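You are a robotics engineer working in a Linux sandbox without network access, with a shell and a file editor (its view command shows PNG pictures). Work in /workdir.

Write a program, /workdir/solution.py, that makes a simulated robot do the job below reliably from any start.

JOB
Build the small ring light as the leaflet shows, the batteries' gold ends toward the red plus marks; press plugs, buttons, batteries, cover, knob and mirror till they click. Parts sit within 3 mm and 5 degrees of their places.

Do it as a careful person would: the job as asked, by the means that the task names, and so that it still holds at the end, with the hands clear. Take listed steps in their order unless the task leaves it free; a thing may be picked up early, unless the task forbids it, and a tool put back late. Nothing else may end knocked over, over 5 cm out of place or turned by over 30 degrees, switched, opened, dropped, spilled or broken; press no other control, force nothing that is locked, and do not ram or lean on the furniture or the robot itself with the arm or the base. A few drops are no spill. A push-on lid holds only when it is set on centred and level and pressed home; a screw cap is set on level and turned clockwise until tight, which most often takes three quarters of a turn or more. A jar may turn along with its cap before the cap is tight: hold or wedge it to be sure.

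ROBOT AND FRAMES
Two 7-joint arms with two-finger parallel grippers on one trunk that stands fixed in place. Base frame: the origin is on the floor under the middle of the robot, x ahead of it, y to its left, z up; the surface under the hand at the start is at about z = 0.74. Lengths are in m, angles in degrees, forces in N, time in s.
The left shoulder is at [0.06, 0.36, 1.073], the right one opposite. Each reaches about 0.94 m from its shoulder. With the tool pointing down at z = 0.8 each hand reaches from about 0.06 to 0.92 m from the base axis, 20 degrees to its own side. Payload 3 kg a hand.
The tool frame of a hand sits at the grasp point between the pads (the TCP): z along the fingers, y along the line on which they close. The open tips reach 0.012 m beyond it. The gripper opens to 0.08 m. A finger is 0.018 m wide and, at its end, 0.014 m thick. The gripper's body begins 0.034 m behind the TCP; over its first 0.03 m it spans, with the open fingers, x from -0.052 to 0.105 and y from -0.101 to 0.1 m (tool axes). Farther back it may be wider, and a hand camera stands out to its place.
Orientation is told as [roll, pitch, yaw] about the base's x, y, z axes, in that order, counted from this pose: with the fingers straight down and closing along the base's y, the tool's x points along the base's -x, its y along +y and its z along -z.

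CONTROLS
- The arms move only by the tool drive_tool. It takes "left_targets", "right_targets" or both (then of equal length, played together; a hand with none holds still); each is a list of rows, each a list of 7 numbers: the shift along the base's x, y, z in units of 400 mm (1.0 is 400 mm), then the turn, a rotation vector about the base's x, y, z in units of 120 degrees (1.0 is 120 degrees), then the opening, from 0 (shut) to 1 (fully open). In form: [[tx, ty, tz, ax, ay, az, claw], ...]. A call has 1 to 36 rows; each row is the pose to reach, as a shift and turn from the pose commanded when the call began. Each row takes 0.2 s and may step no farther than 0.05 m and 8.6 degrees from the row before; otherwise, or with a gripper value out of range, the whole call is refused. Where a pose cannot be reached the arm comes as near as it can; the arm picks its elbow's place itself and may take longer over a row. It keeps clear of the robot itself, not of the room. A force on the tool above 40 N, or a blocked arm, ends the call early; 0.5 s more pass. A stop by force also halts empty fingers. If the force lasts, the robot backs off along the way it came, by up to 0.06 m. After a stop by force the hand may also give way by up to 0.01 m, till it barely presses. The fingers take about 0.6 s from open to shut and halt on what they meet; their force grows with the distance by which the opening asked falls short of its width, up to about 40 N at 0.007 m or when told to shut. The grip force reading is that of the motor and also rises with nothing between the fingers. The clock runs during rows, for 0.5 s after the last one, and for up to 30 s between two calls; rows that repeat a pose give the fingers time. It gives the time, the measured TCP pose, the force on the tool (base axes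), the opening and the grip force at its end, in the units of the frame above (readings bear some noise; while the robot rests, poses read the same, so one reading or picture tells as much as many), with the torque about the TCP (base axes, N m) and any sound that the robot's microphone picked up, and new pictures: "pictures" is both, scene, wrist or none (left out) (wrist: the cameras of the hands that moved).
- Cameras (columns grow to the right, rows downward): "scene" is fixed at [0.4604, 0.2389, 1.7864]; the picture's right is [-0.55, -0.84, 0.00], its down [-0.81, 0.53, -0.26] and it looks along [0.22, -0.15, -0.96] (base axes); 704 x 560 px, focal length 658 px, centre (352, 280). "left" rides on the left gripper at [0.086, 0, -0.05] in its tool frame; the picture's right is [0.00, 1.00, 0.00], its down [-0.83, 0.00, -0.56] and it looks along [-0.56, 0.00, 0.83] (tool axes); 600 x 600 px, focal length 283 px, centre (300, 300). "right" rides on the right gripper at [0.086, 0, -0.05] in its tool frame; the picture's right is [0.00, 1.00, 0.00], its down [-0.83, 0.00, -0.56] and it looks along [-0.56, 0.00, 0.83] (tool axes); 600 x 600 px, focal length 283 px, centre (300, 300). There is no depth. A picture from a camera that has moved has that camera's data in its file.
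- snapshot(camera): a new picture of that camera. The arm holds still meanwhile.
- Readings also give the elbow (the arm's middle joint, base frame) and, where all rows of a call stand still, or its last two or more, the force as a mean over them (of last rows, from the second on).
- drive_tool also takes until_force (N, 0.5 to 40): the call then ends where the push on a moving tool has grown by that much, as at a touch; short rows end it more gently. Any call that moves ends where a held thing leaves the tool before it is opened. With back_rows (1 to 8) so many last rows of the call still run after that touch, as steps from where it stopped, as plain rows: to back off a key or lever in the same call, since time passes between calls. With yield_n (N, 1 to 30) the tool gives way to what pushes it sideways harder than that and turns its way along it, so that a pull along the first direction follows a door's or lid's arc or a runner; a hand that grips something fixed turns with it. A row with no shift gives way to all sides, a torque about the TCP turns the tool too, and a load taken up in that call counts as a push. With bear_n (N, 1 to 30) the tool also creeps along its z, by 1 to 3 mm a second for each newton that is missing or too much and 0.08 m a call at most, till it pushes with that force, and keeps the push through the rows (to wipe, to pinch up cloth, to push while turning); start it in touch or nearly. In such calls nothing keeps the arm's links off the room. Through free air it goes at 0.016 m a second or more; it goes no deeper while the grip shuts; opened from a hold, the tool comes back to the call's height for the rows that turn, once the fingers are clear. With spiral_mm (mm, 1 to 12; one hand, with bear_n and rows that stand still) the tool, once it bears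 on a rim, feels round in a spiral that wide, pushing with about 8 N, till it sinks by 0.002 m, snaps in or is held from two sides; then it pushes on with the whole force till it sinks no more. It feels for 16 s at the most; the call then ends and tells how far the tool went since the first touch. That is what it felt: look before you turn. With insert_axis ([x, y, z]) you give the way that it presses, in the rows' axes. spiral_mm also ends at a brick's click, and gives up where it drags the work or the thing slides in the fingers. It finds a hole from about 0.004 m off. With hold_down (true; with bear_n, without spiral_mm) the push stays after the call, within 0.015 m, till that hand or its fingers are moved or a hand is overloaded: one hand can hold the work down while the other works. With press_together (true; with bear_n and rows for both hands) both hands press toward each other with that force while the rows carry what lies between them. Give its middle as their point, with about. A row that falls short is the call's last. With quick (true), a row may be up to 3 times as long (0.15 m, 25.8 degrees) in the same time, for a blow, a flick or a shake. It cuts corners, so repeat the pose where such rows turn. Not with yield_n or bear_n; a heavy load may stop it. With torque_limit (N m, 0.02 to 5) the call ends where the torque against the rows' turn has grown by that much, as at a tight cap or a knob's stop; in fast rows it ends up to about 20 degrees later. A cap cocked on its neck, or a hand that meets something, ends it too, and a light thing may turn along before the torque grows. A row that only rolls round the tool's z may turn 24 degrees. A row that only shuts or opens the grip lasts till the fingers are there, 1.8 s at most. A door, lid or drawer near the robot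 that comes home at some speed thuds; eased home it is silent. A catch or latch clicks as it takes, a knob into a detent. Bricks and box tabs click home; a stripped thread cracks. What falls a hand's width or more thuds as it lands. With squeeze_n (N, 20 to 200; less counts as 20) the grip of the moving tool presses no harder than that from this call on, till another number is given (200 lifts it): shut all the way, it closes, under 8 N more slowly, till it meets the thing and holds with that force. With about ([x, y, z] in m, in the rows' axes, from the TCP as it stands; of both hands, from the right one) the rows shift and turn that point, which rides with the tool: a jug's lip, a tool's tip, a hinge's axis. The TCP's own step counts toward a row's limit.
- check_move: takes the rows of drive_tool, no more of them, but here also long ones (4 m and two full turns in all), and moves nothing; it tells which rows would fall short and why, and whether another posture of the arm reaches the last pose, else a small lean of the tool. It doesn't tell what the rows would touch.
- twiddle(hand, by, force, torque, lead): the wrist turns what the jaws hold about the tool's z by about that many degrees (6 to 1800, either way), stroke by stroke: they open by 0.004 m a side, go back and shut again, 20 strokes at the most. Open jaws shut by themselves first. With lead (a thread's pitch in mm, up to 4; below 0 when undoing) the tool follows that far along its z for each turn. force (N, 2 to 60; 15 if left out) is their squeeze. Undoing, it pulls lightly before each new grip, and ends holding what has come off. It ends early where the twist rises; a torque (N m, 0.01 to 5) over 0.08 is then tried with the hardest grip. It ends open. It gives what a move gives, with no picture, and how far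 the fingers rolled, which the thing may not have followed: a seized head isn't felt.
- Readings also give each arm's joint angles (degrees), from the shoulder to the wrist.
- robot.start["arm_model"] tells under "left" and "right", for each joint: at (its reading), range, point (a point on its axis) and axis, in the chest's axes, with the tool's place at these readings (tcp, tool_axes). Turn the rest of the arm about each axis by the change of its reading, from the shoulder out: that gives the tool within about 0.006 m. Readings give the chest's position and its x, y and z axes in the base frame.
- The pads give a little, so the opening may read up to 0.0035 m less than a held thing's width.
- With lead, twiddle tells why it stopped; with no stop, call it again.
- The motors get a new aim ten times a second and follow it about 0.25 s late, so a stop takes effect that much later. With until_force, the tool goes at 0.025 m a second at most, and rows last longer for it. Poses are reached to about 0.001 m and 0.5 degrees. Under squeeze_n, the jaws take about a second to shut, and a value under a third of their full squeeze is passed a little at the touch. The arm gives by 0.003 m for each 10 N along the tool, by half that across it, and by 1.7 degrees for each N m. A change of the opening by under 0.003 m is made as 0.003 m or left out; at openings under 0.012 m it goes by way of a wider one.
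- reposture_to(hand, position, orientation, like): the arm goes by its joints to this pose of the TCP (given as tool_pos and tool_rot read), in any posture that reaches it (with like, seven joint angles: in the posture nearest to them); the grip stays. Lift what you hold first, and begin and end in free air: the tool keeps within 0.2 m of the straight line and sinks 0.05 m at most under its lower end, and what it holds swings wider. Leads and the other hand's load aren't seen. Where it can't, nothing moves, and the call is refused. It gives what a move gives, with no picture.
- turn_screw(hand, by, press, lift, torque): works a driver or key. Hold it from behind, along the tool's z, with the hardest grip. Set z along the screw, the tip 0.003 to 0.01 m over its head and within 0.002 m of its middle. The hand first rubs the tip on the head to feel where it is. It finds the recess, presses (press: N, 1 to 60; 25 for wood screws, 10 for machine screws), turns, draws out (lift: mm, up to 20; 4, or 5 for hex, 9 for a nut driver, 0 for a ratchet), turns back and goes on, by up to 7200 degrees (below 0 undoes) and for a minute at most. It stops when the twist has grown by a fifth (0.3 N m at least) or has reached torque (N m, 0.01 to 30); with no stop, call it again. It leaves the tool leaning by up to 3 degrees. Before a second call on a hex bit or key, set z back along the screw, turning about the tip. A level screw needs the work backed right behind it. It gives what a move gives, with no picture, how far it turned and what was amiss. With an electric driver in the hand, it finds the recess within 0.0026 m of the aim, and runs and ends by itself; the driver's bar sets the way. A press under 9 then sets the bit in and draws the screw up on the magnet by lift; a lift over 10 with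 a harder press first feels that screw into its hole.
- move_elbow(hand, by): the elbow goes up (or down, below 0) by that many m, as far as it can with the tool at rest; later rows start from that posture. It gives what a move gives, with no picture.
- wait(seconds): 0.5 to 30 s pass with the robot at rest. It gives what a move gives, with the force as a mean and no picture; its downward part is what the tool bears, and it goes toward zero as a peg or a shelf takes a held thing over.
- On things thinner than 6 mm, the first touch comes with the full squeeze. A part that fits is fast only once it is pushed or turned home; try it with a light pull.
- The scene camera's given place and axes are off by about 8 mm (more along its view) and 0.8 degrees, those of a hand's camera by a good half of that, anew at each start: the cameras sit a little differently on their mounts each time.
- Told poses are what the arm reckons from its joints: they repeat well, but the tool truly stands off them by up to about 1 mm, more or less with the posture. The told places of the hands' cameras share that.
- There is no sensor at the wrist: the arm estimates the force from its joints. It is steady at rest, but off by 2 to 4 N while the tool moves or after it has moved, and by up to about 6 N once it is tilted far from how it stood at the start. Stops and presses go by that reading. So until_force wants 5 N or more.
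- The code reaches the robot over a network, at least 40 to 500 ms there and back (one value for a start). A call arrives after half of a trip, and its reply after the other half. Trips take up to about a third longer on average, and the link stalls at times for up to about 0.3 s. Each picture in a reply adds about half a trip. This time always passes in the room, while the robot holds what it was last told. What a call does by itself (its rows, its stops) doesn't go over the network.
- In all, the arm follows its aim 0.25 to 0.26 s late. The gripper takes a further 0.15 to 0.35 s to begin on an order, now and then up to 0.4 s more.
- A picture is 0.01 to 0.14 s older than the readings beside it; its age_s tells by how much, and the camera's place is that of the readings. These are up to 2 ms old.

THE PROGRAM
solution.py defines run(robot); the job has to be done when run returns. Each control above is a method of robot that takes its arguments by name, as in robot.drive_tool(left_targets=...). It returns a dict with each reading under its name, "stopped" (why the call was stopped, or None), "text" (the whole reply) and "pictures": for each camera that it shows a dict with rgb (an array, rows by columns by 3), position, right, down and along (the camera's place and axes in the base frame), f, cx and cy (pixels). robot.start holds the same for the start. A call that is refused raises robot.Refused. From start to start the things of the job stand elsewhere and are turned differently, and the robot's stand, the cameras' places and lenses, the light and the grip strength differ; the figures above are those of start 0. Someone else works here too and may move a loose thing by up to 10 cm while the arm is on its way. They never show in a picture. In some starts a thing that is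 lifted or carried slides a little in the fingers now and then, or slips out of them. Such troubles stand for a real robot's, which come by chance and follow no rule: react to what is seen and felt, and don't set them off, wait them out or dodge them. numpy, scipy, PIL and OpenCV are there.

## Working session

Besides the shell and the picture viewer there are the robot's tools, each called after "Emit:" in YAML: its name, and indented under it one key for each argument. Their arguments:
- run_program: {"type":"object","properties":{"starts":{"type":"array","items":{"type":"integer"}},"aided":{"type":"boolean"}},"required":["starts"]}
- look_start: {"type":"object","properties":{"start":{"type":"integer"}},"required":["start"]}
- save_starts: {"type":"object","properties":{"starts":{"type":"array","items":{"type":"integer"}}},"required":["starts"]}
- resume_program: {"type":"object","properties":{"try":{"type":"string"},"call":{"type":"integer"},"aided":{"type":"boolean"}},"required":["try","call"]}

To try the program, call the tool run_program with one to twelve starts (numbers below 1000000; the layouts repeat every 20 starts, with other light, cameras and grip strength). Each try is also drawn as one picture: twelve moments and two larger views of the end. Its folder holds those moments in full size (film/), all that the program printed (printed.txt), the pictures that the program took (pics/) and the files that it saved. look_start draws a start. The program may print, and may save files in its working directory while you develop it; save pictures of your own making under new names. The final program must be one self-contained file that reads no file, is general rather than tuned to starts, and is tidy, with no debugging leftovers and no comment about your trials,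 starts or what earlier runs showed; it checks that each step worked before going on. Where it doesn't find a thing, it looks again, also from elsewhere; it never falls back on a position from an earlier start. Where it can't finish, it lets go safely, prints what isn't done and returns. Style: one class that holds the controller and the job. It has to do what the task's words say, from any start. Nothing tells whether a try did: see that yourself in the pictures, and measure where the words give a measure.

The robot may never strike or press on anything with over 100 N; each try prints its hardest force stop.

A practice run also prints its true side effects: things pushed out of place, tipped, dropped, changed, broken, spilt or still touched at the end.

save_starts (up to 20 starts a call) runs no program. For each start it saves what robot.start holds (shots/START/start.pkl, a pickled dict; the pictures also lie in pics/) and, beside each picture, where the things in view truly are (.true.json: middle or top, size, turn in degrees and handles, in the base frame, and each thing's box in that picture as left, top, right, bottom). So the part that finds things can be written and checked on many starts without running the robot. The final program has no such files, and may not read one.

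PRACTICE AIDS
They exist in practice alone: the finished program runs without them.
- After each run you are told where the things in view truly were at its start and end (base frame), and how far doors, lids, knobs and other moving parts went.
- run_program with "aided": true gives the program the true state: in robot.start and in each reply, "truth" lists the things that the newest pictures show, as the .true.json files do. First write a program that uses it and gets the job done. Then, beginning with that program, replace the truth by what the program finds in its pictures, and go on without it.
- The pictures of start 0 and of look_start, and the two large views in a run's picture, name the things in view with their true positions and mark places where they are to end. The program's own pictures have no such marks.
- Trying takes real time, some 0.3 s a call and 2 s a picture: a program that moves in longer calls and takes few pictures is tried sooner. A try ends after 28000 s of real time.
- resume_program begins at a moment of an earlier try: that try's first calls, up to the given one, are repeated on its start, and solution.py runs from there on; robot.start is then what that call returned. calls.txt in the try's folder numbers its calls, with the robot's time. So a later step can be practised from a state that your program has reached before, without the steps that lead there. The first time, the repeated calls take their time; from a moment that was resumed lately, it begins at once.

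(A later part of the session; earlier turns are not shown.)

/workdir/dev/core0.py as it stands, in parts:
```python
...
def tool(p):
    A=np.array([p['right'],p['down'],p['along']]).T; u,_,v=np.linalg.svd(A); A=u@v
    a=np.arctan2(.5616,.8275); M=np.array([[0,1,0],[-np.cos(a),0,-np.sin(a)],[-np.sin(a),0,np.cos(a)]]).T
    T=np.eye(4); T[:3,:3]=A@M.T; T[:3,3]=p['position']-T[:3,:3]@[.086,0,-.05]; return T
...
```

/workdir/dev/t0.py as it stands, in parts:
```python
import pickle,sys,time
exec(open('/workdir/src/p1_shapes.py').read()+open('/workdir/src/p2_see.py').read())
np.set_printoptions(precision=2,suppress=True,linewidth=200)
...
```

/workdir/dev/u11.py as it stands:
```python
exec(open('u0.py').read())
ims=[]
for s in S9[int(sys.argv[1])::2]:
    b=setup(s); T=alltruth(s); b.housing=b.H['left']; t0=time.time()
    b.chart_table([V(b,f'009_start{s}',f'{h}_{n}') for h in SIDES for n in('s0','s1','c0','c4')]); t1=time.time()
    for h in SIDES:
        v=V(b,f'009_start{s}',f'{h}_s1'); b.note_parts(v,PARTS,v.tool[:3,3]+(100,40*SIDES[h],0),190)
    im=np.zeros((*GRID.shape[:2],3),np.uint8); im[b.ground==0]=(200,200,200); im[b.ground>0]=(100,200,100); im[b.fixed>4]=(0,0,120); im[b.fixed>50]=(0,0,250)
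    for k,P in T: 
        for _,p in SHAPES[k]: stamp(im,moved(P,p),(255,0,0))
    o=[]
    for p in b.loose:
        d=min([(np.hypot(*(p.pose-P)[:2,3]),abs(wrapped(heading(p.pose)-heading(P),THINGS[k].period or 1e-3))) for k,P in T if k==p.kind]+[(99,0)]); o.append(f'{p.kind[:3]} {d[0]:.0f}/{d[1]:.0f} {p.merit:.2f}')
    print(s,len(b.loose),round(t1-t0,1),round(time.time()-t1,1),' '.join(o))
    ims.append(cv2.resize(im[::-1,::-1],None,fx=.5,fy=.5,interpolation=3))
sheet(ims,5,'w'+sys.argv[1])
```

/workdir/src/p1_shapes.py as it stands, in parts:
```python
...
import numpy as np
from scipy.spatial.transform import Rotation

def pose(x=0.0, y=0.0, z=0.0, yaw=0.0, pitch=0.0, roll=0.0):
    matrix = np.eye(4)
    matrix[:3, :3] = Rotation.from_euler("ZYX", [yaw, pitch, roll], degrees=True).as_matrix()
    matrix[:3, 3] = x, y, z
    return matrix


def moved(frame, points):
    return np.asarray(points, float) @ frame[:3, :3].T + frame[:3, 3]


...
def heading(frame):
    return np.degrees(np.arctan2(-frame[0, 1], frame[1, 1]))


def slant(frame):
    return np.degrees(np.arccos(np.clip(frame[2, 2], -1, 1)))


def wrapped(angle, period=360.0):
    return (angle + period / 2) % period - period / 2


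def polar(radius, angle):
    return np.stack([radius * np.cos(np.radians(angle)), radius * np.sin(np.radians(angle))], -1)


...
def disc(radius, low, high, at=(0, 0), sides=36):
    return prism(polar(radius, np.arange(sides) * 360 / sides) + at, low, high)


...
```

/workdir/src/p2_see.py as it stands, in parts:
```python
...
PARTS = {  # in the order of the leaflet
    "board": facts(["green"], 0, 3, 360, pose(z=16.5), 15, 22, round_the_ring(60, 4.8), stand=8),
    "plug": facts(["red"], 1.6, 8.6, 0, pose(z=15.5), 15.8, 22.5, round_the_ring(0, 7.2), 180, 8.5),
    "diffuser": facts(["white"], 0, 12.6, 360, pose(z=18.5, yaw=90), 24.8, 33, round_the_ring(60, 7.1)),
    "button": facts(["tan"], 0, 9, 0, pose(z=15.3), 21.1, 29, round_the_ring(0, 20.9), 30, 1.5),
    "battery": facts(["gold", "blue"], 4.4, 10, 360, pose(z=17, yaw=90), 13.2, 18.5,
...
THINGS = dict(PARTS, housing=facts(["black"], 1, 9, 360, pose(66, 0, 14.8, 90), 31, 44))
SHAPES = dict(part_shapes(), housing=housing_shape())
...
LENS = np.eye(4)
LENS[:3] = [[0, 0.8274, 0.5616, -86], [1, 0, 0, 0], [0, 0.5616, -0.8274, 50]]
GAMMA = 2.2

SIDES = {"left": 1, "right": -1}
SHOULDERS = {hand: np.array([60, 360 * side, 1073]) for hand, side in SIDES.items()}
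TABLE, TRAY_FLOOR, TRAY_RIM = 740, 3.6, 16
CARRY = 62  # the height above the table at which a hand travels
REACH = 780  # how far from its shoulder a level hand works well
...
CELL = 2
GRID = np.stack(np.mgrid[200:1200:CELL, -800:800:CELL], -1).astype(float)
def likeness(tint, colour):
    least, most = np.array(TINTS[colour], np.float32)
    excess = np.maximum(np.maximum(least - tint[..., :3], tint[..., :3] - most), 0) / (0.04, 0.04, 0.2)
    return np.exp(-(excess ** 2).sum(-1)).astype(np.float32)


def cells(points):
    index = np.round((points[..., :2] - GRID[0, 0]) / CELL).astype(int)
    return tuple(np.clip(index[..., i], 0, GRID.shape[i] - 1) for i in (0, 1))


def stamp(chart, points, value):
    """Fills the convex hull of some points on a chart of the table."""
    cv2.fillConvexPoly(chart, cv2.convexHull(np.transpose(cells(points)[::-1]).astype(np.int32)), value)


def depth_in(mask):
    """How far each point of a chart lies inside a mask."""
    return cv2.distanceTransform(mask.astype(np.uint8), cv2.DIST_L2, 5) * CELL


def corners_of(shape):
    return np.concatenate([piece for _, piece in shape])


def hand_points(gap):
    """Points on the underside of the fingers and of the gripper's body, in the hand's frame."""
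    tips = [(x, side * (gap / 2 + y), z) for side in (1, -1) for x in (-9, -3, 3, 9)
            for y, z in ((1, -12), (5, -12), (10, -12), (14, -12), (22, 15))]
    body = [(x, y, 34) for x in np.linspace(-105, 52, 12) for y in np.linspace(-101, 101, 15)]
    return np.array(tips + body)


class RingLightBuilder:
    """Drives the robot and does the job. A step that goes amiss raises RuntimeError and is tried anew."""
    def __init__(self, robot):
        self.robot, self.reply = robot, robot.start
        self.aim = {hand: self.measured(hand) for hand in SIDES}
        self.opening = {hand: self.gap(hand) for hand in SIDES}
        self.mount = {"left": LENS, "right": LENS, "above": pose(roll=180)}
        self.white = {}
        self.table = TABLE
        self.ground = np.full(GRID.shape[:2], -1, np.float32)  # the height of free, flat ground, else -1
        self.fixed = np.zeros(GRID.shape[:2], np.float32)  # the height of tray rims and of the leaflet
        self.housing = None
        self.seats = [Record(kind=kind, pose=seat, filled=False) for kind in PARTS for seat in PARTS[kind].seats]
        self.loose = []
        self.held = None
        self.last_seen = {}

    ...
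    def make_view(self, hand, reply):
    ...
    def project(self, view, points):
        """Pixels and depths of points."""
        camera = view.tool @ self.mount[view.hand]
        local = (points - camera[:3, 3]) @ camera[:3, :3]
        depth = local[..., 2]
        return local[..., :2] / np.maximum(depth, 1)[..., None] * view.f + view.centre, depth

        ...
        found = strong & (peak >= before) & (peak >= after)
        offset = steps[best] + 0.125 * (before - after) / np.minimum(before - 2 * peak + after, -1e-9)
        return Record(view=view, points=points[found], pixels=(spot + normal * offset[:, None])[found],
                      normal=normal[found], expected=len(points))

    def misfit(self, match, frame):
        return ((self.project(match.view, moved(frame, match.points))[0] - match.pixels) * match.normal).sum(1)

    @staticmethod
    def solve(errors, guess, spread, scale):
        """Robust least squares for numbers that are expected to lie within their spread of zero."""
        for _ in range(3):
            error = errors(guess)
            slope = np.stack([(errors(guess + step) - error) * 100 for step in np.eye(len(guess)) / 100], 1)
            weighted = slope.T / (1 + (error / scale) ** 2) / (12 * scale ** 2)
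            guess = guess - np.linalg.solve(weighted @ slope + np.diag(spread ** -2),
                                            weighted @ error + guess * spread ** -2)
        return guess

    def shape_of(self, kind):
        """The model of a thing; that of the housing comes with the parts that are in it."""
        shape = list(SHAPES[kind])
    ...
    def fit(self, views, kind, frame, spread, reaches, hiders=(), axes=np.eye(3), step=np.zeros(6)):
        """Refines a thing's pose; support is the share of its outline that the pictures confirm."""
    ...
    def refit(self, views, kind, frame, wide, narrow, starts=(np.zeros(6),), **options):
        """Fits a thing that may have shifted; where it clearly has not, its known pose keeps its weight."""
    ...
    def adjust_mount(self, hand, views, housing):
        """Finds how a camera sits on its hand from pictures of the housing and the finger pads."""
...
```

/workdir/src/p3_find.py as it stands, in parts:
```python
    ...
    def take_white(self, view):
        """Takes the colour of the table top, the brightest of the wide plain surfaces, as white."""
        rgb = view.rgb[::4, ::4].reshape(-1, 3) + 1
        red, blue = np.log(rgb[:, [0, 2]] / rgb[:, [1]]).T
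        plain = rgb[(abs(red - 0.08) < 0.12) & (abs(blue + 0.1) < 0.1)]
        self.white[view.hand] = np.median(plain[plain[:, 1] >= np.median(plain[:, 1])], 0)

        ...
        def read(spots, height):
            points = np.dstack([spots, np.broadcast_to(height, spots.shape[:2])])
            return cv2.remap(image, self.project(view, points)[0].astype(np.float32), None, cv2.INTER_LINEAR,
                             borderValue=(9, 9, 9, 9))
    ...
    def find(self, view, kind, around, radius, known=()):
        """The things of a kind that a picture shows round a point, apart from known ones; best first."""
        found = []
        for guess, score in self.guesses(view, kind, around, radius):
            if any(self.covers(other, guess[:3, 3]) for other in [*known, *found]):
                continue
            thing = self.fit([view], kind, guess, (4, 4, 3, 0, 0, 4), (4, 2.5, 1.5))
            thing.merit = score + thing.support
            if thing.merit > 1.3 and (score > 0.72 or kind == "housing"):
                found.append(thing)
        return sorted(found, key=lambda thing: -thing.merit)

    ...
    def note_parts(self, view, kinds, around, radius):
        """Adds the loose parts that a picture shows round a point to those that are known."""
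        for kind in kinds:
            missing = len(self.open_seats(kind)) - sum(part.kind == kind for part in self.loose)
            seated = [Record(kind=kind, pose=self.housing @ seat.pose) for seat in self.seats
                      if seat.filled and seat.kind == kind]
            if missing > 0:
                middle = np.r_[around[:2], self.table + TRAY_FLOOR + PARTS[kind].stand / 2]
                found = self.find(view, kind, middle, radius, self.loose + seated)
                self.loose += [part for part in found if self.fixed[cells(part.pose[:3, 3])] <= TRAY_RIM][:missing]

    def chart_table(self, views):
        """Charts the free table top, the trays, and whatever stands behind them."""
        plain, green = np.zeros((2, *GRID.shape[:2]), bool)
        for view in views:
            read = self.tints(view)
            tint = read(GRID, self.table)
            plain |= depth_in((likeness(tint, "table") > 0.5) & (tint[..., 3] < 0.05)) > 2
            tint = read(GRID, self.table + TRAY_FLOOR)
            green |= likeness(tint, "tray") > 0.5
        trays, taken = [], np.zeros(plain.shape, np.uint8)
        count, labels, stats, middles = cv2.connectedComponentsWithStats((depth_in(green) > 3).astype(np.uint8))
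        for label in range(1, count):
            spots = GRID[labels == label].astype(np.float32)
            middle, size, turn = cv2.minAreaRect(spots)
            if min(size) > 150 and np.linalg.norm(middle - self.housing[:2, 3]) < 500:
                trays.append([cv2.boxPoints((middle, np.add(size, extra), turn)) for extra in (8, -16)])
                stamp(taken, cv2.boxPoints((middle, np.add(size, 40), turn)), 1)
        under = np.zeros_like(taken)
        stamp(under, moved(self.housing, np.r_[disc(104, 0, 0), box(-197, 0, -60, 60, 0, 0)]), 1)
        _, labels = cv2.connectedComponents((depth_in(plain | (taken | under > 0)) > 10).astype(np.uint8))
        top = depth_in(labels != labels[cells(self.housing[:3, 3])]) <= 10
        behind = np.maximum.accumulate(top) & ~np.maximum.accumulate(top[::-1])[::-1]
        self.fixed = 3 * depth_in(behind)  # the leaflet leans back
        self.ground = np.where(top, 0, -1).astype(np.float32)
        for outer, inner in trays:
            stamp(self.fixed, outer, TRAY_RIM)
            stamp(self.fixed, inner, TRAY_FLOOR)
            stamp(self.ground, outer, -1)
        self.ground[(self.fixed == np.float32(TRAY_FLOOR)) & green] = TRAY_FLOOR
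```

```bash
cd /workdir; cp -r src old/src_v0; python3 - <<'E'
import re
p='src/p3_find.py'; s=open(p).read()
s=s.replace('''        behind = np.maximum.accumulate(top) & ~np.maximum.accumulate(top[::-1])[::-1]
        self.fixed = 3 * depth_in(behind)  # the leaflet leans back
        self.ground = np.where(top, 0, -1).astype(np.float32)
''','''        beyond = GRID[..., 0] > moved(self.housing, (-46, 0, 0))[0]
        behind = np.maximum.accumulate(beyond & ~top)
        behind = depth_in(depth_in(behind) < 30) < 40  # without narrow streaks
        self.fixed = np.cumsum(behind, 0, np.float32) * CELL * LEAFLET_SLOPE
        self.ground = np.where(top & ~behind, 0, -1).astype(np.float32)
''')
s=s.replace('''        behind = depth_in(depth_in(behind) < 30) < 40  # without narrow streaks
''','''        behind = cv2.morphologyEx(behind.astype(np.uint8), cv2.MORPH_OPEN, np.ones((1, 31))) > 0
''')
s=s.replace('''            if any(self.covers(other, guess[:3, 3]) for other in [*known, *found]):''','''            if any(self.covers(view, other, guess[:3, 3]) for other in [*known, *found]):''')
s=s.replace('''    @staticmethod
    def covers(thing, point):
        spot = tuple(moved(np.linalg.inv(thing.pose), point)[:2])
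        return any(cv2.pointPolygonTest(cv2.convexHull(piece[:, :2].astype(np.float32)), spot, True) > -4
                   for _, piece in SHAPES[thing.kind])
''','''    def covers(self, view, thing, point):
        """Whether a point falls on a thing in a picture."""
        pixel = tuple(self.project(view, point + (0, 0, 3))[0])
        hulls = [cv2.convexHull(self.project(view, moved(thing.pose, piece))[0].astype(np.float32))
                 for _, piece in SHAPES[thing.kind]]
        return any(cv2.pointPolygonTest(hull, pixel, True) > -4 for hull in hulls)
''')
s=s.replace('''            seated = [Record(kind=kind, pose=self.housing @ seat.pose) for seat in self.seats
                      if seat.filled and seat.kind == kind]
''','''            seated = [Record(kind=seat.kind, pose=self.housing @ seat.pose) for seat in self.seats if seat.filled]
''').replace('''self.table + TRAY_FLOOR + PARTS[kind].stand / 2]''','''self.table + TRAY_FLOOR + PARTS[kind].stand]''')
open(p,'w').write(s)

p='src/p2_see.py'; s=open(p).read()
s=s.replace('''TABLE, TRAY_FLOOR, TRAY_RIM = 740, 3.6, 16
''','''PARKED = {hand: pose(420, 400 * side, 1020) for hand, side in SIDES.items()}
TABLE, TRAY_FLOOR, TRAY_RIM, LEAFLET_SLOPE = 740, 3.6, 16, 3
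''')
s=s.replace('''def hand_points(gap):
    """Points on the underside of the fingers and of the gripper's body, in the hand's frame."""
    tips = [(x, side * (gap / 2 + y), z) for side in (1, -1) for x in (-9, -3, 3, 9)
            for y, z in ((1, -12), (5, -12), (10, -12), (14, -12), (22, 15))]
    body = [(x, y, 34) for x in np.linspace(-105, 52, 12) for y in np.linspace(-101, 101, 15)]
    return np.array(tips + body)
''','''def finger_points(gap):
    """Points on the underside of the fingers, in the hand's frame."""
    return np.array([(x, side * (gap / 2 + y), z) for side in (1, -1) for x in (-9, -3, 3, 9)
                     for y, z in ((1, -12), (5, -12), (10, -12), (14, -12), (22, 15))])


def bearing(hand, point):
    x, y = point[:2] - SHOULDERS[hand][:2]
    return np.degrees(np.arctan2(y, x))


def coordinates(hand, frame):
    """A hand's frame as six numbers, the yaw counted within the range of the wrist."""
    yaw, pitch, roll = Rotation.from_matrix(frame[:3, :3]).as_euler("ZYX", degrees=True)
    middle = bearing(hand, frame[:3, 3]) - 45 * SIDES[hand]
    return np.r_[frame[:3, 3], middle + wrapped(yaw - middle), pitch, roll]


def path(hand, start, goal):
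    """Frames that lead along a straight line, in steps that the arm takes as rows."""
    first, last = coordinates(hand, start), coordinates(hand, goal)
    steps = int(max(np.linalg.norm((last - first)[:3]) / 45, abs(last - first)[3:].sum() / 7.5)) + 1
    return [pose(*numbers) for numbers in np.linspace(first, last, steps + 1)[1:]]


def at_height(frame, height):
    return pose(z=height - frame[2, 3]) @ frame
''')
s=s.replace('''GAMMA = 2.2
''','''GAMMA = 2.2
BODY = np.array([(x, y, 34) for x in np.linspace(-105, 52, 12) for y in np.linspace(-101, 101, 15)])
''')
open(p,'w').write(s)
E
cat > src/p4_move.py <<'E'

    # ---------------------------------------------------------------- moving

    def measured(self, hand):
        return pose(*np.multiply(self.reply[hand + "_tool_pos"], 1000), *self.reply[hand + "_tool_rot"][::-1])

    def gap(self, hand):
        return self.reply[hand + "_finger_gap"] * 1000

    def force(self, hand):
        return np.array(self.reply[hand + "_ft_force"])

    def move(self, hand, goal, opening=None, rest=0, **options):
        """Moves a hand along a straight line and keeps it there for some more rows."""
        if opening is not None:
            self.opening[hand] = min(opening, 80)
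        frames = path(hand, self.aim[hand], goal) + [goal] * rest
        while frames:
            start, leg, frames = self.aim[hand], frames[:22], frames[22:]
            rows = [[*(frame - start)[:3, 3] / 400,
                     *Rotation.from_matrix(frame[:3, :3] @ start[:3, :3].T).as_rotvec(degrees=True) / 120,
                     self.opening[hand] / 80] for frame in leg]
            self.reply = self.robot.drive_tool(**{hand + "_targets": np.array(rows).tolist()}, **options)
            if self.reply["stopped"] or "out of reach" in self.reply["text"]:
                self.aim[hand] = self.measured(hand)
                raise RuntimeError(f"the {hand} hand did not arrive: {self.reply['stopped'] or 'out of reach'}")
            self.aim[hand] = leg[-1]

    def settle(self, hand, goal):
        """Takes out what is left between a hand and its goal."""
        self.aim[hand] = self.measured(hand)
        self.move(hand, goal, rest=1)

    def rise(self, hand):
        if self.aim[hand][2, 3] < self.table + CARRY - 5:
            self.move(hand, at_height(self.aim[hand], self.table + CARRY))

    def park(self, hand):
        if not np.allclose(self.aim[hand], PARKED[hand]):
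            self.rise(hand)
            self.sweep(hand, PARKED[hand], 80)

    def sweep(self, hand, goal, opening):
        """Moves through the air, drawing back on the way where the leaflet is near."""
        if min(self.headroom(frame) for frame in path(hand, self.aim[hand], goal)) < 5:
            for via in (self.aim[hand], goal):
                self.move(hand, pose(-70) @ via)
        self.move(hand, goal, opening, rest=2)

    def travel(self, hand, goal, opening=None):
        """Brings a hand to a place above the things, with the other one out of the way."""
        if self.headroom(goal) < 5:
            raise RuntimeError("the leaflet is in the way")
        for other in SIDES:
            if other != hand:
                self.park(other)
        self.rise(hand)
        self.sweep(hand, goal, opening)

    def look(self, hand):
        self.reply = self.robot.snapshot(camera=hand)
        return self.make_view(hand, self.reply)

    def look_at(self, hand, point, height, turn=0):
        """Takes a picture of a point on the table, with the hand at a given height and turned aside."""
        yaw, shoulder = bearing(hand, point) + turn, SHOULDERS[hand][:2]
        arm = point[:2] - polar(0.6 * height - 56, yaw) - shoulder
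        spot = shoulder + arm * min(1, (REACH - 10) / np.linalg.norm(arm))
        self.travel(hand, pose(*spot, self.table + height, yaw), None if self.held else 80)
        return self.look(hand)

    def lower(self, hand, goal, start, snug=0, most=5):
        """Feels its way down from a height above the goal; only the last, snug part may take force.

        Returns whether it clicked, and how far above the goal the hand stopped.
        """
        self.move(hand, pose(z=start + 2) @ goal, rest=1)
        self.settle(hand, pose(z=start) @ goal)
        idle, clicked = self.force(hand), False
        while True:
            push, off = self.force(hand) - idle, (self.measured(hand) - goal)[:3, 3]
            if clicked or off[2] < -2.5 or push[2] > (most if off[2] < snug + 1.5 else 6):
                break
            clicked = "snap" in str(self.reply.get("heard"))
            aside = 0.08 * push[:2] if push[2] > 3 else -0.5 * off[:2]
            self.move(hand, pose(*aside, -1.5) @ self.aim[hand], rest=1)
        clicked = clicked or "snap" in str(self.reply.get("heard"))
        self.move(hand, at_height(self.aim[hand], self.measured(hand)[2, 3]))
        return clicked, off[2]

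    # ---------------------------------------------------------------- planning

    def open_seats(self, kind=None):
        return [seat for seat in self.seats if not seat.filled and kind in (None, seat.kind)]

    def headroom(self, frame):
        """How far the gripper's body stays above the leaflet and the trays."""
        points = moved(frame, BODY)
        return np.min(points[:, 2] - self.table - self.fixed[cells(points)])

    def heights(self, leaving_out=None):
        """A chart of how high things stand on the table."""
        things = [(self.shape_of(thing.kind), thing.pose) for thing in self.loose if thing is not leaving_out]
        if leaving_out is not self.housing:
            things.append((self.shape_of("housing"), self.housing))
        chart = np.zeros_like(self.fixed)
        pieces = [moved(frame, piece) for shape, frame in things for _, piece in shape]
        for piece in sorted(pieces, key=lambda piece: piece[:, 2].max()):
            stamp(chart, piece, piece[:, 2].max() - self.table)
        return np.maximum(chart, self.fixed)

    def effort(self, hand, frame, gap=0, heights=None):
        """How awkward a frame is for a hand; infinite where it can't be there."""
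        arm = moved(frame, (0, 0, 207)) - SHOULDERS[hand]
        along = arm @ frame[:3, 2]
        span = np.hypot(along, np.sqrt(arm @ arm - along ** 2) - 88)
        turn = wrapped(heading(frame) - bearing(hand, frame[:3, 3]) + 45 * SIDES[hand])
        if span > (706 if heights is None else 710) or abs(turn) > 155 or self.headroom(frame) < 8:
            return np.inf
        cost = abs(turn - 45 * SIDES[hand]) / 90 + max(span - 690, 0) / 10
        if heights is not None:
            tips = moved(frame, finger_points(gap))
            cost += 3 * np.sum(tips[:, 2] < self.table + heights[cells(tips)] + 1)
        return cost

    def way_to_take(self, hand, part, grip, heights):
        """The least effort for taking a part with a grip, and the part's pose that goes with it."""
        known = THINGS[part.kind]
        poses = [part.pose @ pose(yaw=turn) for turn in range(0, 360, known.period or 15)]
        return min(((self.effort(hand, lying @ grip, known.gap + MARGIN, heights), lying) for lying in poses),
                   key=lambda way: way[0])

    def way_to_seat(self, hand, seat, grip):
        """The least effort for filling a seat with a grip, and the part's pose on the housing."""
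        poses = [seat.pose @ pose(yaw=turn) for turn in range(0, 360, PARTS[seat.kind].turn)]
        return min(((self.effort(hand, self.housing @ seated @ grip), seated) for seated in poses),
                   key=lambda way: way[0])

    @staticmethod
    def grips(kind, makeshift=False):
        """Ways to hold a part. Makeshift ones reach farther, but serve only to bring it nearer."""
        grip = PARTS[kind].grip
        grips = [grip, grip @ pose(yaw=180)] if PARTS[kind].period == 360 else [grip]
        if not makeshift:
            return grips
        if kind == "diffuser":
            return [pose(-66) @ pose(yaw=turn) @ pose(66) @ grip for grip in grips for turn in (20, -20, 40, -40)]
        return [grip @ pose(z=-1) @ pose(pitch=lean) for grip in grips for lean in (-7, -14)]

    def direct_effort(self, part, seat, heights):
        return min(self.way_to_take(hand, part, grip, heights)[0] + self.way_to_seat(hand, seat, grip)[0]
                   for hand in SIDES for grip in self.grips(part.kind))

    def plan(self, kind):
        """Chooses the next part and its seat, and the hand and the grip to take it with."""
        seats, parts = self.open_seats(kind), [part for part in self.loose if part.kind == kind]
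        charts = [cv2.dilate(self.heights(part), np.ones((3, 3))) for part in parts]
        costs = np.minimum([[self.direct_effort(part, seat, chart) for seat in seats]
                            for part, chart in zip(parts, charts)], 1000)
        i, j = min(zip(*linear_sum_assignment(costs)), key=lambda pair: pair[1])
        part, seat, plans = parts[i], seats[j], []
        for makeshift in (False, True):
            for hand in SIDES:
                for grip in self.grips(kind, makeshift):
                    cost, lying = self.way_to_take(hand, part, grip, charts[i])
                    onward = 40 if makeshift else min(self.way_to_seat(hand, seat, grip)[0], 30)
                    plans.append(Record(cost=cost + onward, part=part, seat=seat, hand=hand, grip=grip,
                                        lying=lying, makeshift=makeshift, heights=charts[i]))
        best = min(plans, key=lambda plan: plan.cost)
        if best.cost == np.inf:
            raise RuntimeError(f"no hand reaches the {kind}")
        return best

    def free_spot(self, held):
        """A pose on free ground for the held part, from which a hand can take it on to its seat."""
        kind, heights = held.seat.kind, cv2.dilate(self.heights(), np.ones((3, 3)))
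        room = depth_in((self.ground >= 0) & (heights < self.ground + 1))
        spots, outline = GRID[::5, ::5][room[::5, ::5] > 12], corners_of(SHAPES[kind])
        outline = np.r_[outline, (outline + np.roll(outline, 1, 0)) / 2, [(0, 0, 0)]]
        stretch = np.max([np.linalg.norm(spots - SHOULDERS[hand][:2], axis=1) for hand in SIDES
                          if hand == held.hand or min(self.way_to_seat(hand, held.seat, grip)[0]
                                                      for grip in self.grips(kind)) < np.inf], 0)
        choices = []
        for yaw in range(0, PARTS[kind].period or 180, 30):
            clear = room[cells(spots[:, None] + moved(pose(yaw=yaw), outline)[:, :2])].min(1)
            penalty = np.maximum(stretch - 700, 0) / 20 + np.maximum(26 - clear, 0) / 3 + stretch / 1000
            choices += [(penalty[i], *spots[i], yaw) for i in np.argsort(np.where(clear > 6, penalty, np.inf))[:8]
                        if clear[i] > 6]
        best, least = None, np.inf
        for penalty, x, y, yaw in choices:
            part = Record(kind=kind, pose=pose(x, y, self.table + self.ground[cells(np.array([x, y]))], yaw))
            cost, lying = self.way_to_take(held.hand, part, held.grip, heights)
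            cost += penalty
            if cost < least:
                cost += min(self.direct_effort(part, held.seat, heights), 500)
            if cost < least:
                best, least = lying, cost
        if best is None:
            raise RuntimeError(f"there is no free spot for the {kind}")
        return best

    def better_place(self):
        """The shift of the housing that brings its open seats best within reach."""
        shifts = np.mgrid[-200:41:10, -150:151:10].reshape(2, -1).T
        room = depth_in((self.ground == 0) & (self.heights(self.housing) < 1))
        leaflet = depth_in(self.fixed <= TRAY_RIM + 10)
        ring, handle = moved(self.housing, disc(100, 0, 0)), moved(self.housing, corners_of(SHAPES["housing"][:1]))
        outline = np.r_[ring, handle, (handle + np.roll(handle, 1, 0)) / 2][:, :2]
        wanted = np.minimum(room[cells(outline)] - 2, 6)
        cost = np.linalg.norm(shifts, axis=1)
        for share in (0.25, 0.5, 0.75, 1):
            cost[(room[cells(outline + share * shifts[:, None])] < wanted).any(1)] = np.inf
        for seat in self.open_seats():
            spots = (self.housing @ seat.pose)[:2, 3] + shifts
            near = {hand: np.linalg.norm(spots - SHOULDERS[hand][:2], axis=1) < REACH - 5 for hand in SIDES}
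            sources = [part.pose[:2, 3] for part in self.loose if part.kind == seat.kind]
            direct = np.zeros(len(shifts), bool)
            for hand in SIDES:
                direct |= near[hand] & all(np.linalg.norm(source - SHOULDERS[hand][:2]) < REACH + 50 for source in sources)
            cost += 40 * ~direct + 1000 * (~near["left"] & ~near["right"] | (leaflet[cells(spots)] < 108))
        return shifts[np.argmin(cost)]
E
cat > src/p5_job.py <<'E'

    # ---------------------------------------------------------------- finding things

    def survey(self):
        """Finds the housing, how the cameras sit, the layout of the table and the parts."""
        views, found = [], []
        for hand, side in SIDES.items():
            self.travel(hand, pose(400, 150 * side, 1050), 80)
            views.append(self.look(hand))
            self.take_white(views[-1])
            found += self.find(views[-1], "housing", np.array([680, 0, self.table]), 300)
        if not found:
            self.search_housing(np.array([680, 0]))
        else:
            self.housing = max(found, key=lambda thing: thing.merit).pose
        over_trays = []
        for hand in ("right", "left"):
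            middle = moved(self.housing, (-46, 0, 0))
            self.travel(hand, pose(middle[0] - 110, middle[1] + 250 * SIDES[hand], 980), 80)
            over_trays.append(self.look(hand))
            views += self.calibrate(hand)
        self.chart_table(views + over_trays)
        self.read_plus_marks(views[-5:])
        self.loose = []
        for view in over_trays:
            self.note_parts(view, PARTS, moved(view.tool, (100, 40 * SIDES[view.hand], 0)), 190)
        self.surveyed = True

    def calibrate(self, hand):
        """Looks at the housing from several sides to learn how the hand's camera sits."""
        middle = moved(self.housing, (-23, 0, 0))
        views = [self.look_at(hand, middle, height, turn)
                 for height, turn in ((170, -25), (75, -50), (75, 0), (75, 50), (170, 25))]
        guess = self.find(views[-1], "housing", self.housing[:3, 3], 110)
        housing, support = self.adjust_mount(hand, views, at_height(guess[0].pose if guess else self.housing, TABLE))
        if support < 0.5:
            self.mount[hand] = LENS
            raise RuntimeError("the pictures of the housing do not agree")
        self.housing, self.table = housing, (self.table + housing[2, 3]) / 2
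        return views

    def read_plus_marks(self, views):
        """Turns each battery's seat so that the gold end lies toward the red mark."""
        for seat in self.open_seats("battery"):
            spots = moved(self.housing @ seat.pose, [[(0, y, 0) for y in np.arange(5, 12) * side] for side in (-1, 1)])
            tints = [self.tints(view)(spots[..., :2], self.table + 5.7) for view in views]
            at_gold, at_blue = np.sum([likeness(tint, "red").sum(1) for tint in tints], 0)
            if at_blue > at_gold + 2:
                seat.pose = seat.pose @ pose(yaw=180)

    def viewpoints(self, near):
        """Yields pictures and the points they show: first round a point, then all over the table."""
        middle = np.array([620, 0]) if self.housing is None else moved(self.housing, (-46, 0, 0))[:2]
        tour = [(near, 170, 0), (near, 170, 45), (near, 110, -45)]
        tour += [(middle + (x, y), height, 0) for x, height in ((-10, 240), (-90, 150), (70, 150)) for y in (290, 0, -290)]
        for point, height, turn in tour:
            hand = self.held.hand if self.held else min(SIDES, key=lambda h: np.linalg.norm(point - SHOULDERS[h][:2]))
            yield self.look_at(hand, point, height, turn), point

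    def search_housing(self, near):
        for view, point in self.viewpoints(near):
            found = self.find(view, "housing", np.r_[point, self.table], 200)
            if found:
                self.housing = at_height(found[0].pose, self.table)
                return
        raise RuntimeError("the housing is nowhere to be seen")

    def search_part(self, kind):
        for view, point in self.viewpoints(self.last_seen.get(kind, self.housing[:2, 3])):
            self.note_parts(view, [kind], point, 190)
            if any(part.kind == kind for part in self.loose):
                return
        raise RuntimeError(f"a {kind} is nowhere to be seen")

    def track_housing(self, view):
        """Corrects the housing's pose from a close picture; returns how far it had shifted."""
        hiders = [(SHAPES[self.held.seat.kind], view.tool @ np.linalg.inv(self.held.grip))] if self.held else []
        seen = self.refit([view], "housing", at_height(self.housing, self.table), (8, 8, 1, 0, 0, 4),
                          (1.5, 1.5, 0.7, 0, 0, 1), hiders=hiders)
        if seen.support < 0.45:
            self.search_housing(self.housing[:2, 3])
            raise RuntimeError("the housing was not where it had been")
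        shift, self.housing = np.linalg.norm(seen.step[[0, 1, 5]]), seen.pose
        return shift

    def track_part(self, view, plan):
        """Measures a loose part from a close picture."""
        part, known = plan.part, PARTS[plan.part.kind]
        ground = np.median(plan.heights[cells(moved(part.pose, corners_of(SHAPES[part.kind])))])
        along_arc = [(66 * (np.cos(a) - 1), 66 * np.sin(a), 0, 0, 0, np.degrees(a)) for a in (0.14, -0.14)]
        starts = [np.zeros(6)] + (along_arc if part.kind in ("board", "diffuser") else [])
        fits = [self.refit([view], part.kind, at_height(part.pose, self.table + ground + stand), (6, 6, 0.5, 0, 0, 6),
                           (6, 6, 0.5, 0, 0, 6), starts, axes=part.pose[:3, :3]) for stand in {known.stand, 0}]
        seen = max(fits, key=lambda fit: fit.support)
        self.last_seen[part.kind] = part.pose[:2, 3]
        if seen.support < 0.45:
            self.loose = [other for other in self.loose if other is not part]
            self.note_parts(view, [part.kind], part.pose[:3, 3], 120)
            raise RuntimeError(f"the {part.kind} was not where it had been")
        part.pose = seen.pose

    def track_held(self, view):
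        """Measures how the part sits between the fingers."""
        held = self.held
        seen = self.refit([view], held.seat.kind, view.tool @ np.linalg.inv(held.grip), (4, 0.6, 4, 1, 8, 4),
                          (1, 0.3, 0.3, 0.3, 0.5, 1), axes=view.tool[:3, :3])
        if seen.support < 0.3:
            held.makeshift = True
        else:
            held.grip = np.linalg.inv(seen.pose) @ view.tool

    # ---------------------------------------------------------------- handling

    def grasp(self, hand, frame, gap):
        self.move(hand, frame, rest=1, until_force=12)
        self.move(hand, frame, 0, rest=3)
        if abs(self.gap(hand) - gap) > 2.5:
            raise RuntimeError(f"the fingers closed to {self.gap(hand):.1f} mm instead of {gap} mm")

    def let_go(self, hand, opening):
        self.held = None
        self.move(hand, self.aim[hand], opening, rest=2)
        self.rise(hand)

    def bring_housing_near(self):
        """Slides the housing by its ring to where the hands reach its seats."""
        shift = self.better_place()
        if not shift.any():
            return
        known, heights = THINGS["housing"], self.heights(self.housing)
        grips = [pose(yaw=angle) @ known.grip @ pose(yaw=flip) for angle in (40, 60, 80, -40, -60, -80) for flip in (0, 180)]
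        cost, hand, grip = min(((sum(self.effort(hand, start @ self.housing @ grip, known.release, heights)
                                     for start in (pose(), pose(*shift))), hand, grip)
                                for hand in SIDES for grip in grips), key=lambda way: way[0])
        if cost == np.inf:
            raise RuntimeError("no hand reaches the housing")
        self.travel(hand, at_height(self.housing @ grip, self.table + CARRY), known.release)
        if self.track_housing(self.look(hand)) > 15:
            raise RuntimeError("the housing was not where it had been")
        frame = self.housing @ grip
        self.move(hand, at_height(frame, self.table + CARRY))
        self.grasp(hand, frame, known.gap)
        try:
            self.move(hand, pose(*shift) @ frame, rest=1, until_force=15)
        finally:
            self.housing = at_height(pose(*(self.measured(hand) - frame)[:2, 3]) @ self.housing, self.table)
        self.let_go(hand, known.release)
        self.track_housing(self.look(hand))

    def pick(self, plan):
        part, hand, known = plan.part, plan.hand, PARTS[plan.part.kind]
        turn, expected = np.linalg.inv(part.pose) @ plan.lying, part.pose
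        self.travel(hand, at_height(plan.lying @ plan.grip, self.table + CARRY), known.gap + MARGIN)
        self.track_part(self.look(hand), plan)
        frame = part.pose @ turn @ plan.grip
        if np.linalg.norm((part.pose - expected)[:2, 3]) > 12 or self.effort(hand, frame, 0, plan.heights) == np.inf:
            return
        self.move(hand, at_height(frame, self.table + CARRY - 15), rest=1)
        self.grasp(hand, frame, known.gap)
        self.loose = [other for other in self.loose if other is not part]
        self.held = Record(hand=hand, seat=plan.seat, grip=plan.grip, makeshift=plan.makeshift, tries=0)
        self.rise(hand)

    def check_hold(self):
        """Notes that the part is lost if it is no longer between the fingers."""
        held = self.held
        if held and self.gap(held.hand) < PARTS[held.seat.kind].gap - 4:
            self.last_seen[held.seat.kind] = self.measured(held.hand)[:2, 3]
            self.held = None
        return self.held is not None

    def set_down(self):
        """Puts the held part on free ground, to be taken anew."""
        held, lying = self.held, self.free_spot(self.held)
        kind = held.seat.kind
        self.travel(held.hand, at_height(lying @ held.grip, self.table + CARRY))
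        self.track_held(self.look(held.hand))
        self.lower(held.hand, lying @ held.grip, 6, most=3)
        self.loose.append(Record(kind=kind, pose=lying))
        self.let_go(held.hand, PARTS[kind].gap + MARGIN)

    def place(self):
        """Puts the held part into its seat, or down where another grip can get it there."""
        held, hand, seat, known = self.held, self.held.hand, self.held.seat, PARTS[self.held.seat.kind]
        cost, seated = self.way_to_seat(hand, seat, held.grip)
        if cost == np.inf or held.makeshift or held.tries > 1 or slant(held.grip) > 12:
            return self.set_down()
        self.travel(hand, at_height(self.housing @ seated @ held.grip, self.table + CARRY))
        view = self.look(hand)
        if not self.check_hold():
            raise RuntimeError(f"the {seat.kind} slipped out")
        self.track_held(view)
        if self.track_housing(view) > 8 or held.makeshift or slant(held.grip) > 12:
            return
        held.tries += 1
        goal = self.housing @ seated @ held.grip
        crowded = seat.kind == "battery" and len(self.open_seats("battery")) == 1
        depth = 10 if crowded else known.snug  # a finger lands on the other battery
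        start = max(HOUSING_TOP - seat.pose[2, 3], depth + 3)
        for offset in [(0, 0), *polar(1.2, np.arange(0, 360, 60))]:
            clicked, short = self.lower(hand, pose(*offset) @ goal, start, known.snug, 27 if known.snug else 4)
            if clicked or short < depth + 1.5:
                break
            start = short + 3
        else:
            raise RuntimeError(f"the {seat.kind} does not go into its seat")
        self.let_go(hand, known.release)
        seat.filled = clicked or (self.press_home(hand, seat, seated) if known.snug else self.lies_in(hand, seat))
        if not seat.filled:
            self.last_seen[seat.kind] = goal[:2, 3]
            raise RuntimeError(f"the {seat.kind} is not home")

    def press_home(self, hand, seat, seated):
        """Presses on a part with the fingertips; returns whether it clicked."""
        top = corners_of(SHAPES[seat.kind])[:, 2].max()
        goal = self.housing @ seated @ pose(z=top + 12, yaw=heading(np.linalg.inv(self.housing @ seated) @ self.aim[hand]))
        self.move(hand, at_height(goal, self.table + CARRY), 9.5 if seat.kind == "plug" else 0, rest=3)
        clicked, _ = self.lower(hand, goal, 14, 10, 36)
        self.rise(hand)
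        return clicked

    def lies_in(self, hand, seat):
        """Whether a picture shows a part level in its seat."""
        view = self.look(hand)
        seen = self.fit([view], seat.kind, self.housing @ seat.pose, (2, 2, 2, 2, 2, 2), (5, 3, 2, 1.5))
        return seen.support > 0.3 and np.linalg.norm(seen.step[:3]) < 2.5 and np.linalg.norm(seen.step[3:]) < 4

    # ---------------------------------------------------------------- the job

    def advance(self):
        """Does the next small step of the job."""
        if not self.surveyed:
            return self.survey()
        kind = self.open_seats()[0].kind
        if self.check_hold():
            return self.place()
        self.bring_housing_near()
        if not any(part.kind == kind for part in self.loose):
            self.search_part(kind)
        self.pick(self.plan(kind))

    def get_clear(self):
        """Lifts the hands off the work, without anything but the part that is being carried."""
        self.check_hold()
        for hand in SIDES:
            if self.opening[hand] == 0 and not (self.held and self.held.hand == hand) and self.gap(hand) > 3:
                self.move(hand, self.aim[hand], self.gap(hand) + MARGIN, rest=2)
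            self.rise(hand)

    def attempt(self, *steps):
        """Does some steps in turn; returns whether they all went through."""
        try:
            for step in steps:
                step()
        except (RuntimeError, self.robot.Refused) as trouble:
            print(f"Trouble: {trouble}.")
            return False
        return True

    def build(self):
        patience = PATIENCE
        while self.open_seats() and patience > 0:
            left = len(self.open_seats())
            self.attempt(self.get_clear, self.advance)
            patience = PATIENCE if len(self.open_seats()) < left else patience - 1
        self.attempt(self.get_clear)
        if self.held:
            self.attempt(self.set_down)
        for hand in SIDES:
            self.attempt(lambda: self.park(hand))
        missing = [seat.kind for seat in self.open_seats()]
        print("Not done: " + ", ".join(missing) + "." if missing else "The ring light is built.")


def run(robot):
    RingLightBuilder(robot).build()
E
python3 - <<'E'
p='/workdir/src/p2_see.py'; s=open(p).read()
s=s.replace('''CARRY = 62  #''','''HOUSING_TOP = 29  # a part that is this high above the table touches nothing on the housing
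MARGIN = 13  # how much wider than a part the fingers open to take it
PATIENCE = 16  # how many steps may pass without a seat being filled
CARRY = 62  #''')
s=s.replace('''        self.housing = None
''','''        self.housing = None
        self.surveyed = False
''')
open(p,'w').write(s)
p='/workdir/src/p1_shapes.py'; s=open(p).read()
s=s.replace('''from scipy.spatial''','''from scipy.optimize import linear_sum_assignment
from scipy.spatial''')
open(p,'w').write(s)
E
cd dev; export OMP_NUM_THREADS=1; (python3 u11.py 0 > ../tmp/o0 2>&1 & python3 u11.py 1 > ../tmp/o1 2>&1; wait); cat ../tmp/o0 ../tmp/o1 | cut -c1-330; cd ..; python3 - <<'E'
import cv2,numpy as np
a=np.vstack([cv2.imread(f'tmp/w{i}.png') for i in (0,1)])
cv2.imwrite('tmp/v.png',cv2.resize(a,None,fx=.75,fy=.75,interpolation=3))
E
```

```text
20 17 2.2 6.0 boa 0/0 1.69 boa 4/3 1.41 boa 9/8 1.38 plu 1/0 1.86 plu 1/0 1.82 plu 1/0 1.79 bat 0/1 1.45 bat 4/2 1.44 kno 1/0 1.83 dif 3/1 1.93 dif 3/1 1.92 dif 3/1 1.89 but 1/0 1.90 but 2/0 1.85 but 2/0 1.78 mir 1/0 1.90 cov 2/0 1.93
23 17 2.0 6.0 boa 0/0 1.70 boa 1/0 1.62 boa 1/0 1.58 plu 0/0 1.85 plu 0/0 1.82 plu 0/0 1.62 bat 1/2 1.67 bat 3/1 1.45 kno 0/0 1.81 dif 1/0 1.90 dif 2/0 1.89 dif 2/0 1.84 but 1/0 1.92 but 1/0 1.81 but 0/0 1.81 mir 0/0 1.93 cov 4/0 1.90
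27 17 1.7 5.9 boa 1/2 1.69 boa 1/1 1.66 boa 4/4 1.35 plu 1/0 1.82 plu 1/0 1.81 plu 1/0 1.78 bat 1/2 1.56 bat 4/1 1.37 kno 1/0 1.64 dif 2/0 1.92 dif 2/0 1.86 dif 2/0 1.83 but 1/0 1.86 but 1/0 1.82 but 1/0 1.77 mir 2/0 1.91 cov 3/1 1.51
29 17 1.6 6.4 boa 0/1 1.73 boa 1/1 1.62 boa 1/0 1.50 plu 2/0 1.89 plu 1/0 1.83 plu 2/0 1.72 bat 1/1 1.50 bat 6/1 1.33 kno 2/0 1.84 dif 1/0 1.91 dif 2/0 1.88 dif 2/1 1.84 but 2/0 1.84 but 1/0 1.81 but 2/0 1.81 mir 1/0 1.79 cov 1/1 1.74
36 17 1.8 6.3 boa 1/0 1.75 boa 1/0 1.57 boa 1/0 1.53 plu 1/0 1.87 plu 1/0 1.86 plu 1/0 1.81 bat 2/2 1.53 bat 5/0 1.35 kno 1/0 1.81 dif 1/0 1.88 dif 3/0 1.85 dif 3/0 1.79 but 1/0 1.78 but 1/0 1.78 but 1/0 1.76 mir 1/0 1.89 cov 3/0 1.97
21 17 2.3 5.9 boa 0/0 1.76 boa 1/0 1.64 boa 1/0 1.50 plu 0/0 1.79 plu 1/0 1.79 plu 0/0 1.76 bat 1/1 1.56 bat 2/0 1.50 kno 0/0 1.82 dif 2/1 1.92 dif 3/1 1.89 dif 2/1 1.86 but 1/0 1.86 but 1/0 1.81 but 1/0 1.78 mir 1/0 1.91 cov 3/1 1.53
26 17 1.9 6.0 boa 0/1 1.77 boa 10/9 1.47 boa 8/8 1.36 plu 0/0 1.85 plu 0/0 1.81 plu 0/0 1.80 bat 3/0 1.56 bat 2/1 1.37 kno 1/0 1.80 dif 1/1 1.87 dif 2/1 1.84 dif 2/1 1.81 but 2/0 1.81 but 2/0 1.81 but 2/0 1.73 mir 2/0 1.68 cov 4/0 1.78
28 17 1.9 6.0 boa 0/0 1.77 boa 1/1 1.59 boa 1/1 1.54 plu 1/0 1.84 plu 1/0 1.83 plu 1/0 1.79 bat 1/2 1.52 bat 4/3 1.48 kno 0/0 1.97 dif 2/0 1.86 dif 2/0 1.84 dif 3/0 1.81 but 0/0 1.89 but 1/0 1.82 but 1/0 1.74 mir 1/0 1.74 cov 99/0 1.64
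32 17 1.7 6.5 boa 1/1 1.70 boa 2/1 1.62 boa 1/1 1.62 plu 1/0 1.84 plu 1/0 1.83 plu 0/0 1.80 bat 1/2 1.60 bat 3/1 1.40 kno 1/0 1.91 dif 2/1 1.88 dif 3/1 1.84 dif 2/1 1.82 but 1/0 1.84 but 1/0 1.82 but 1/0 1.71 mir 1/0 1.76 cov 2/1 1.56
38 17 1.9 6.1 boa 2/1 1.60 boa 1/2 1.53 boa 1/2 1.47 plu 1/0 1.90 plu 1/0 1.89 plu 0/0 1.69 bat 0/3 1.63 bat 3/2 1.34 kno 1/0 1.94 dif 1/0 1.88 dif 1/0 1.82 dif 2/0 1.80 but 1/0 1.84 but 1/0 1.83 but 1/0 1.81 mir 1/0 1.96 cov 3/0 1.64
```

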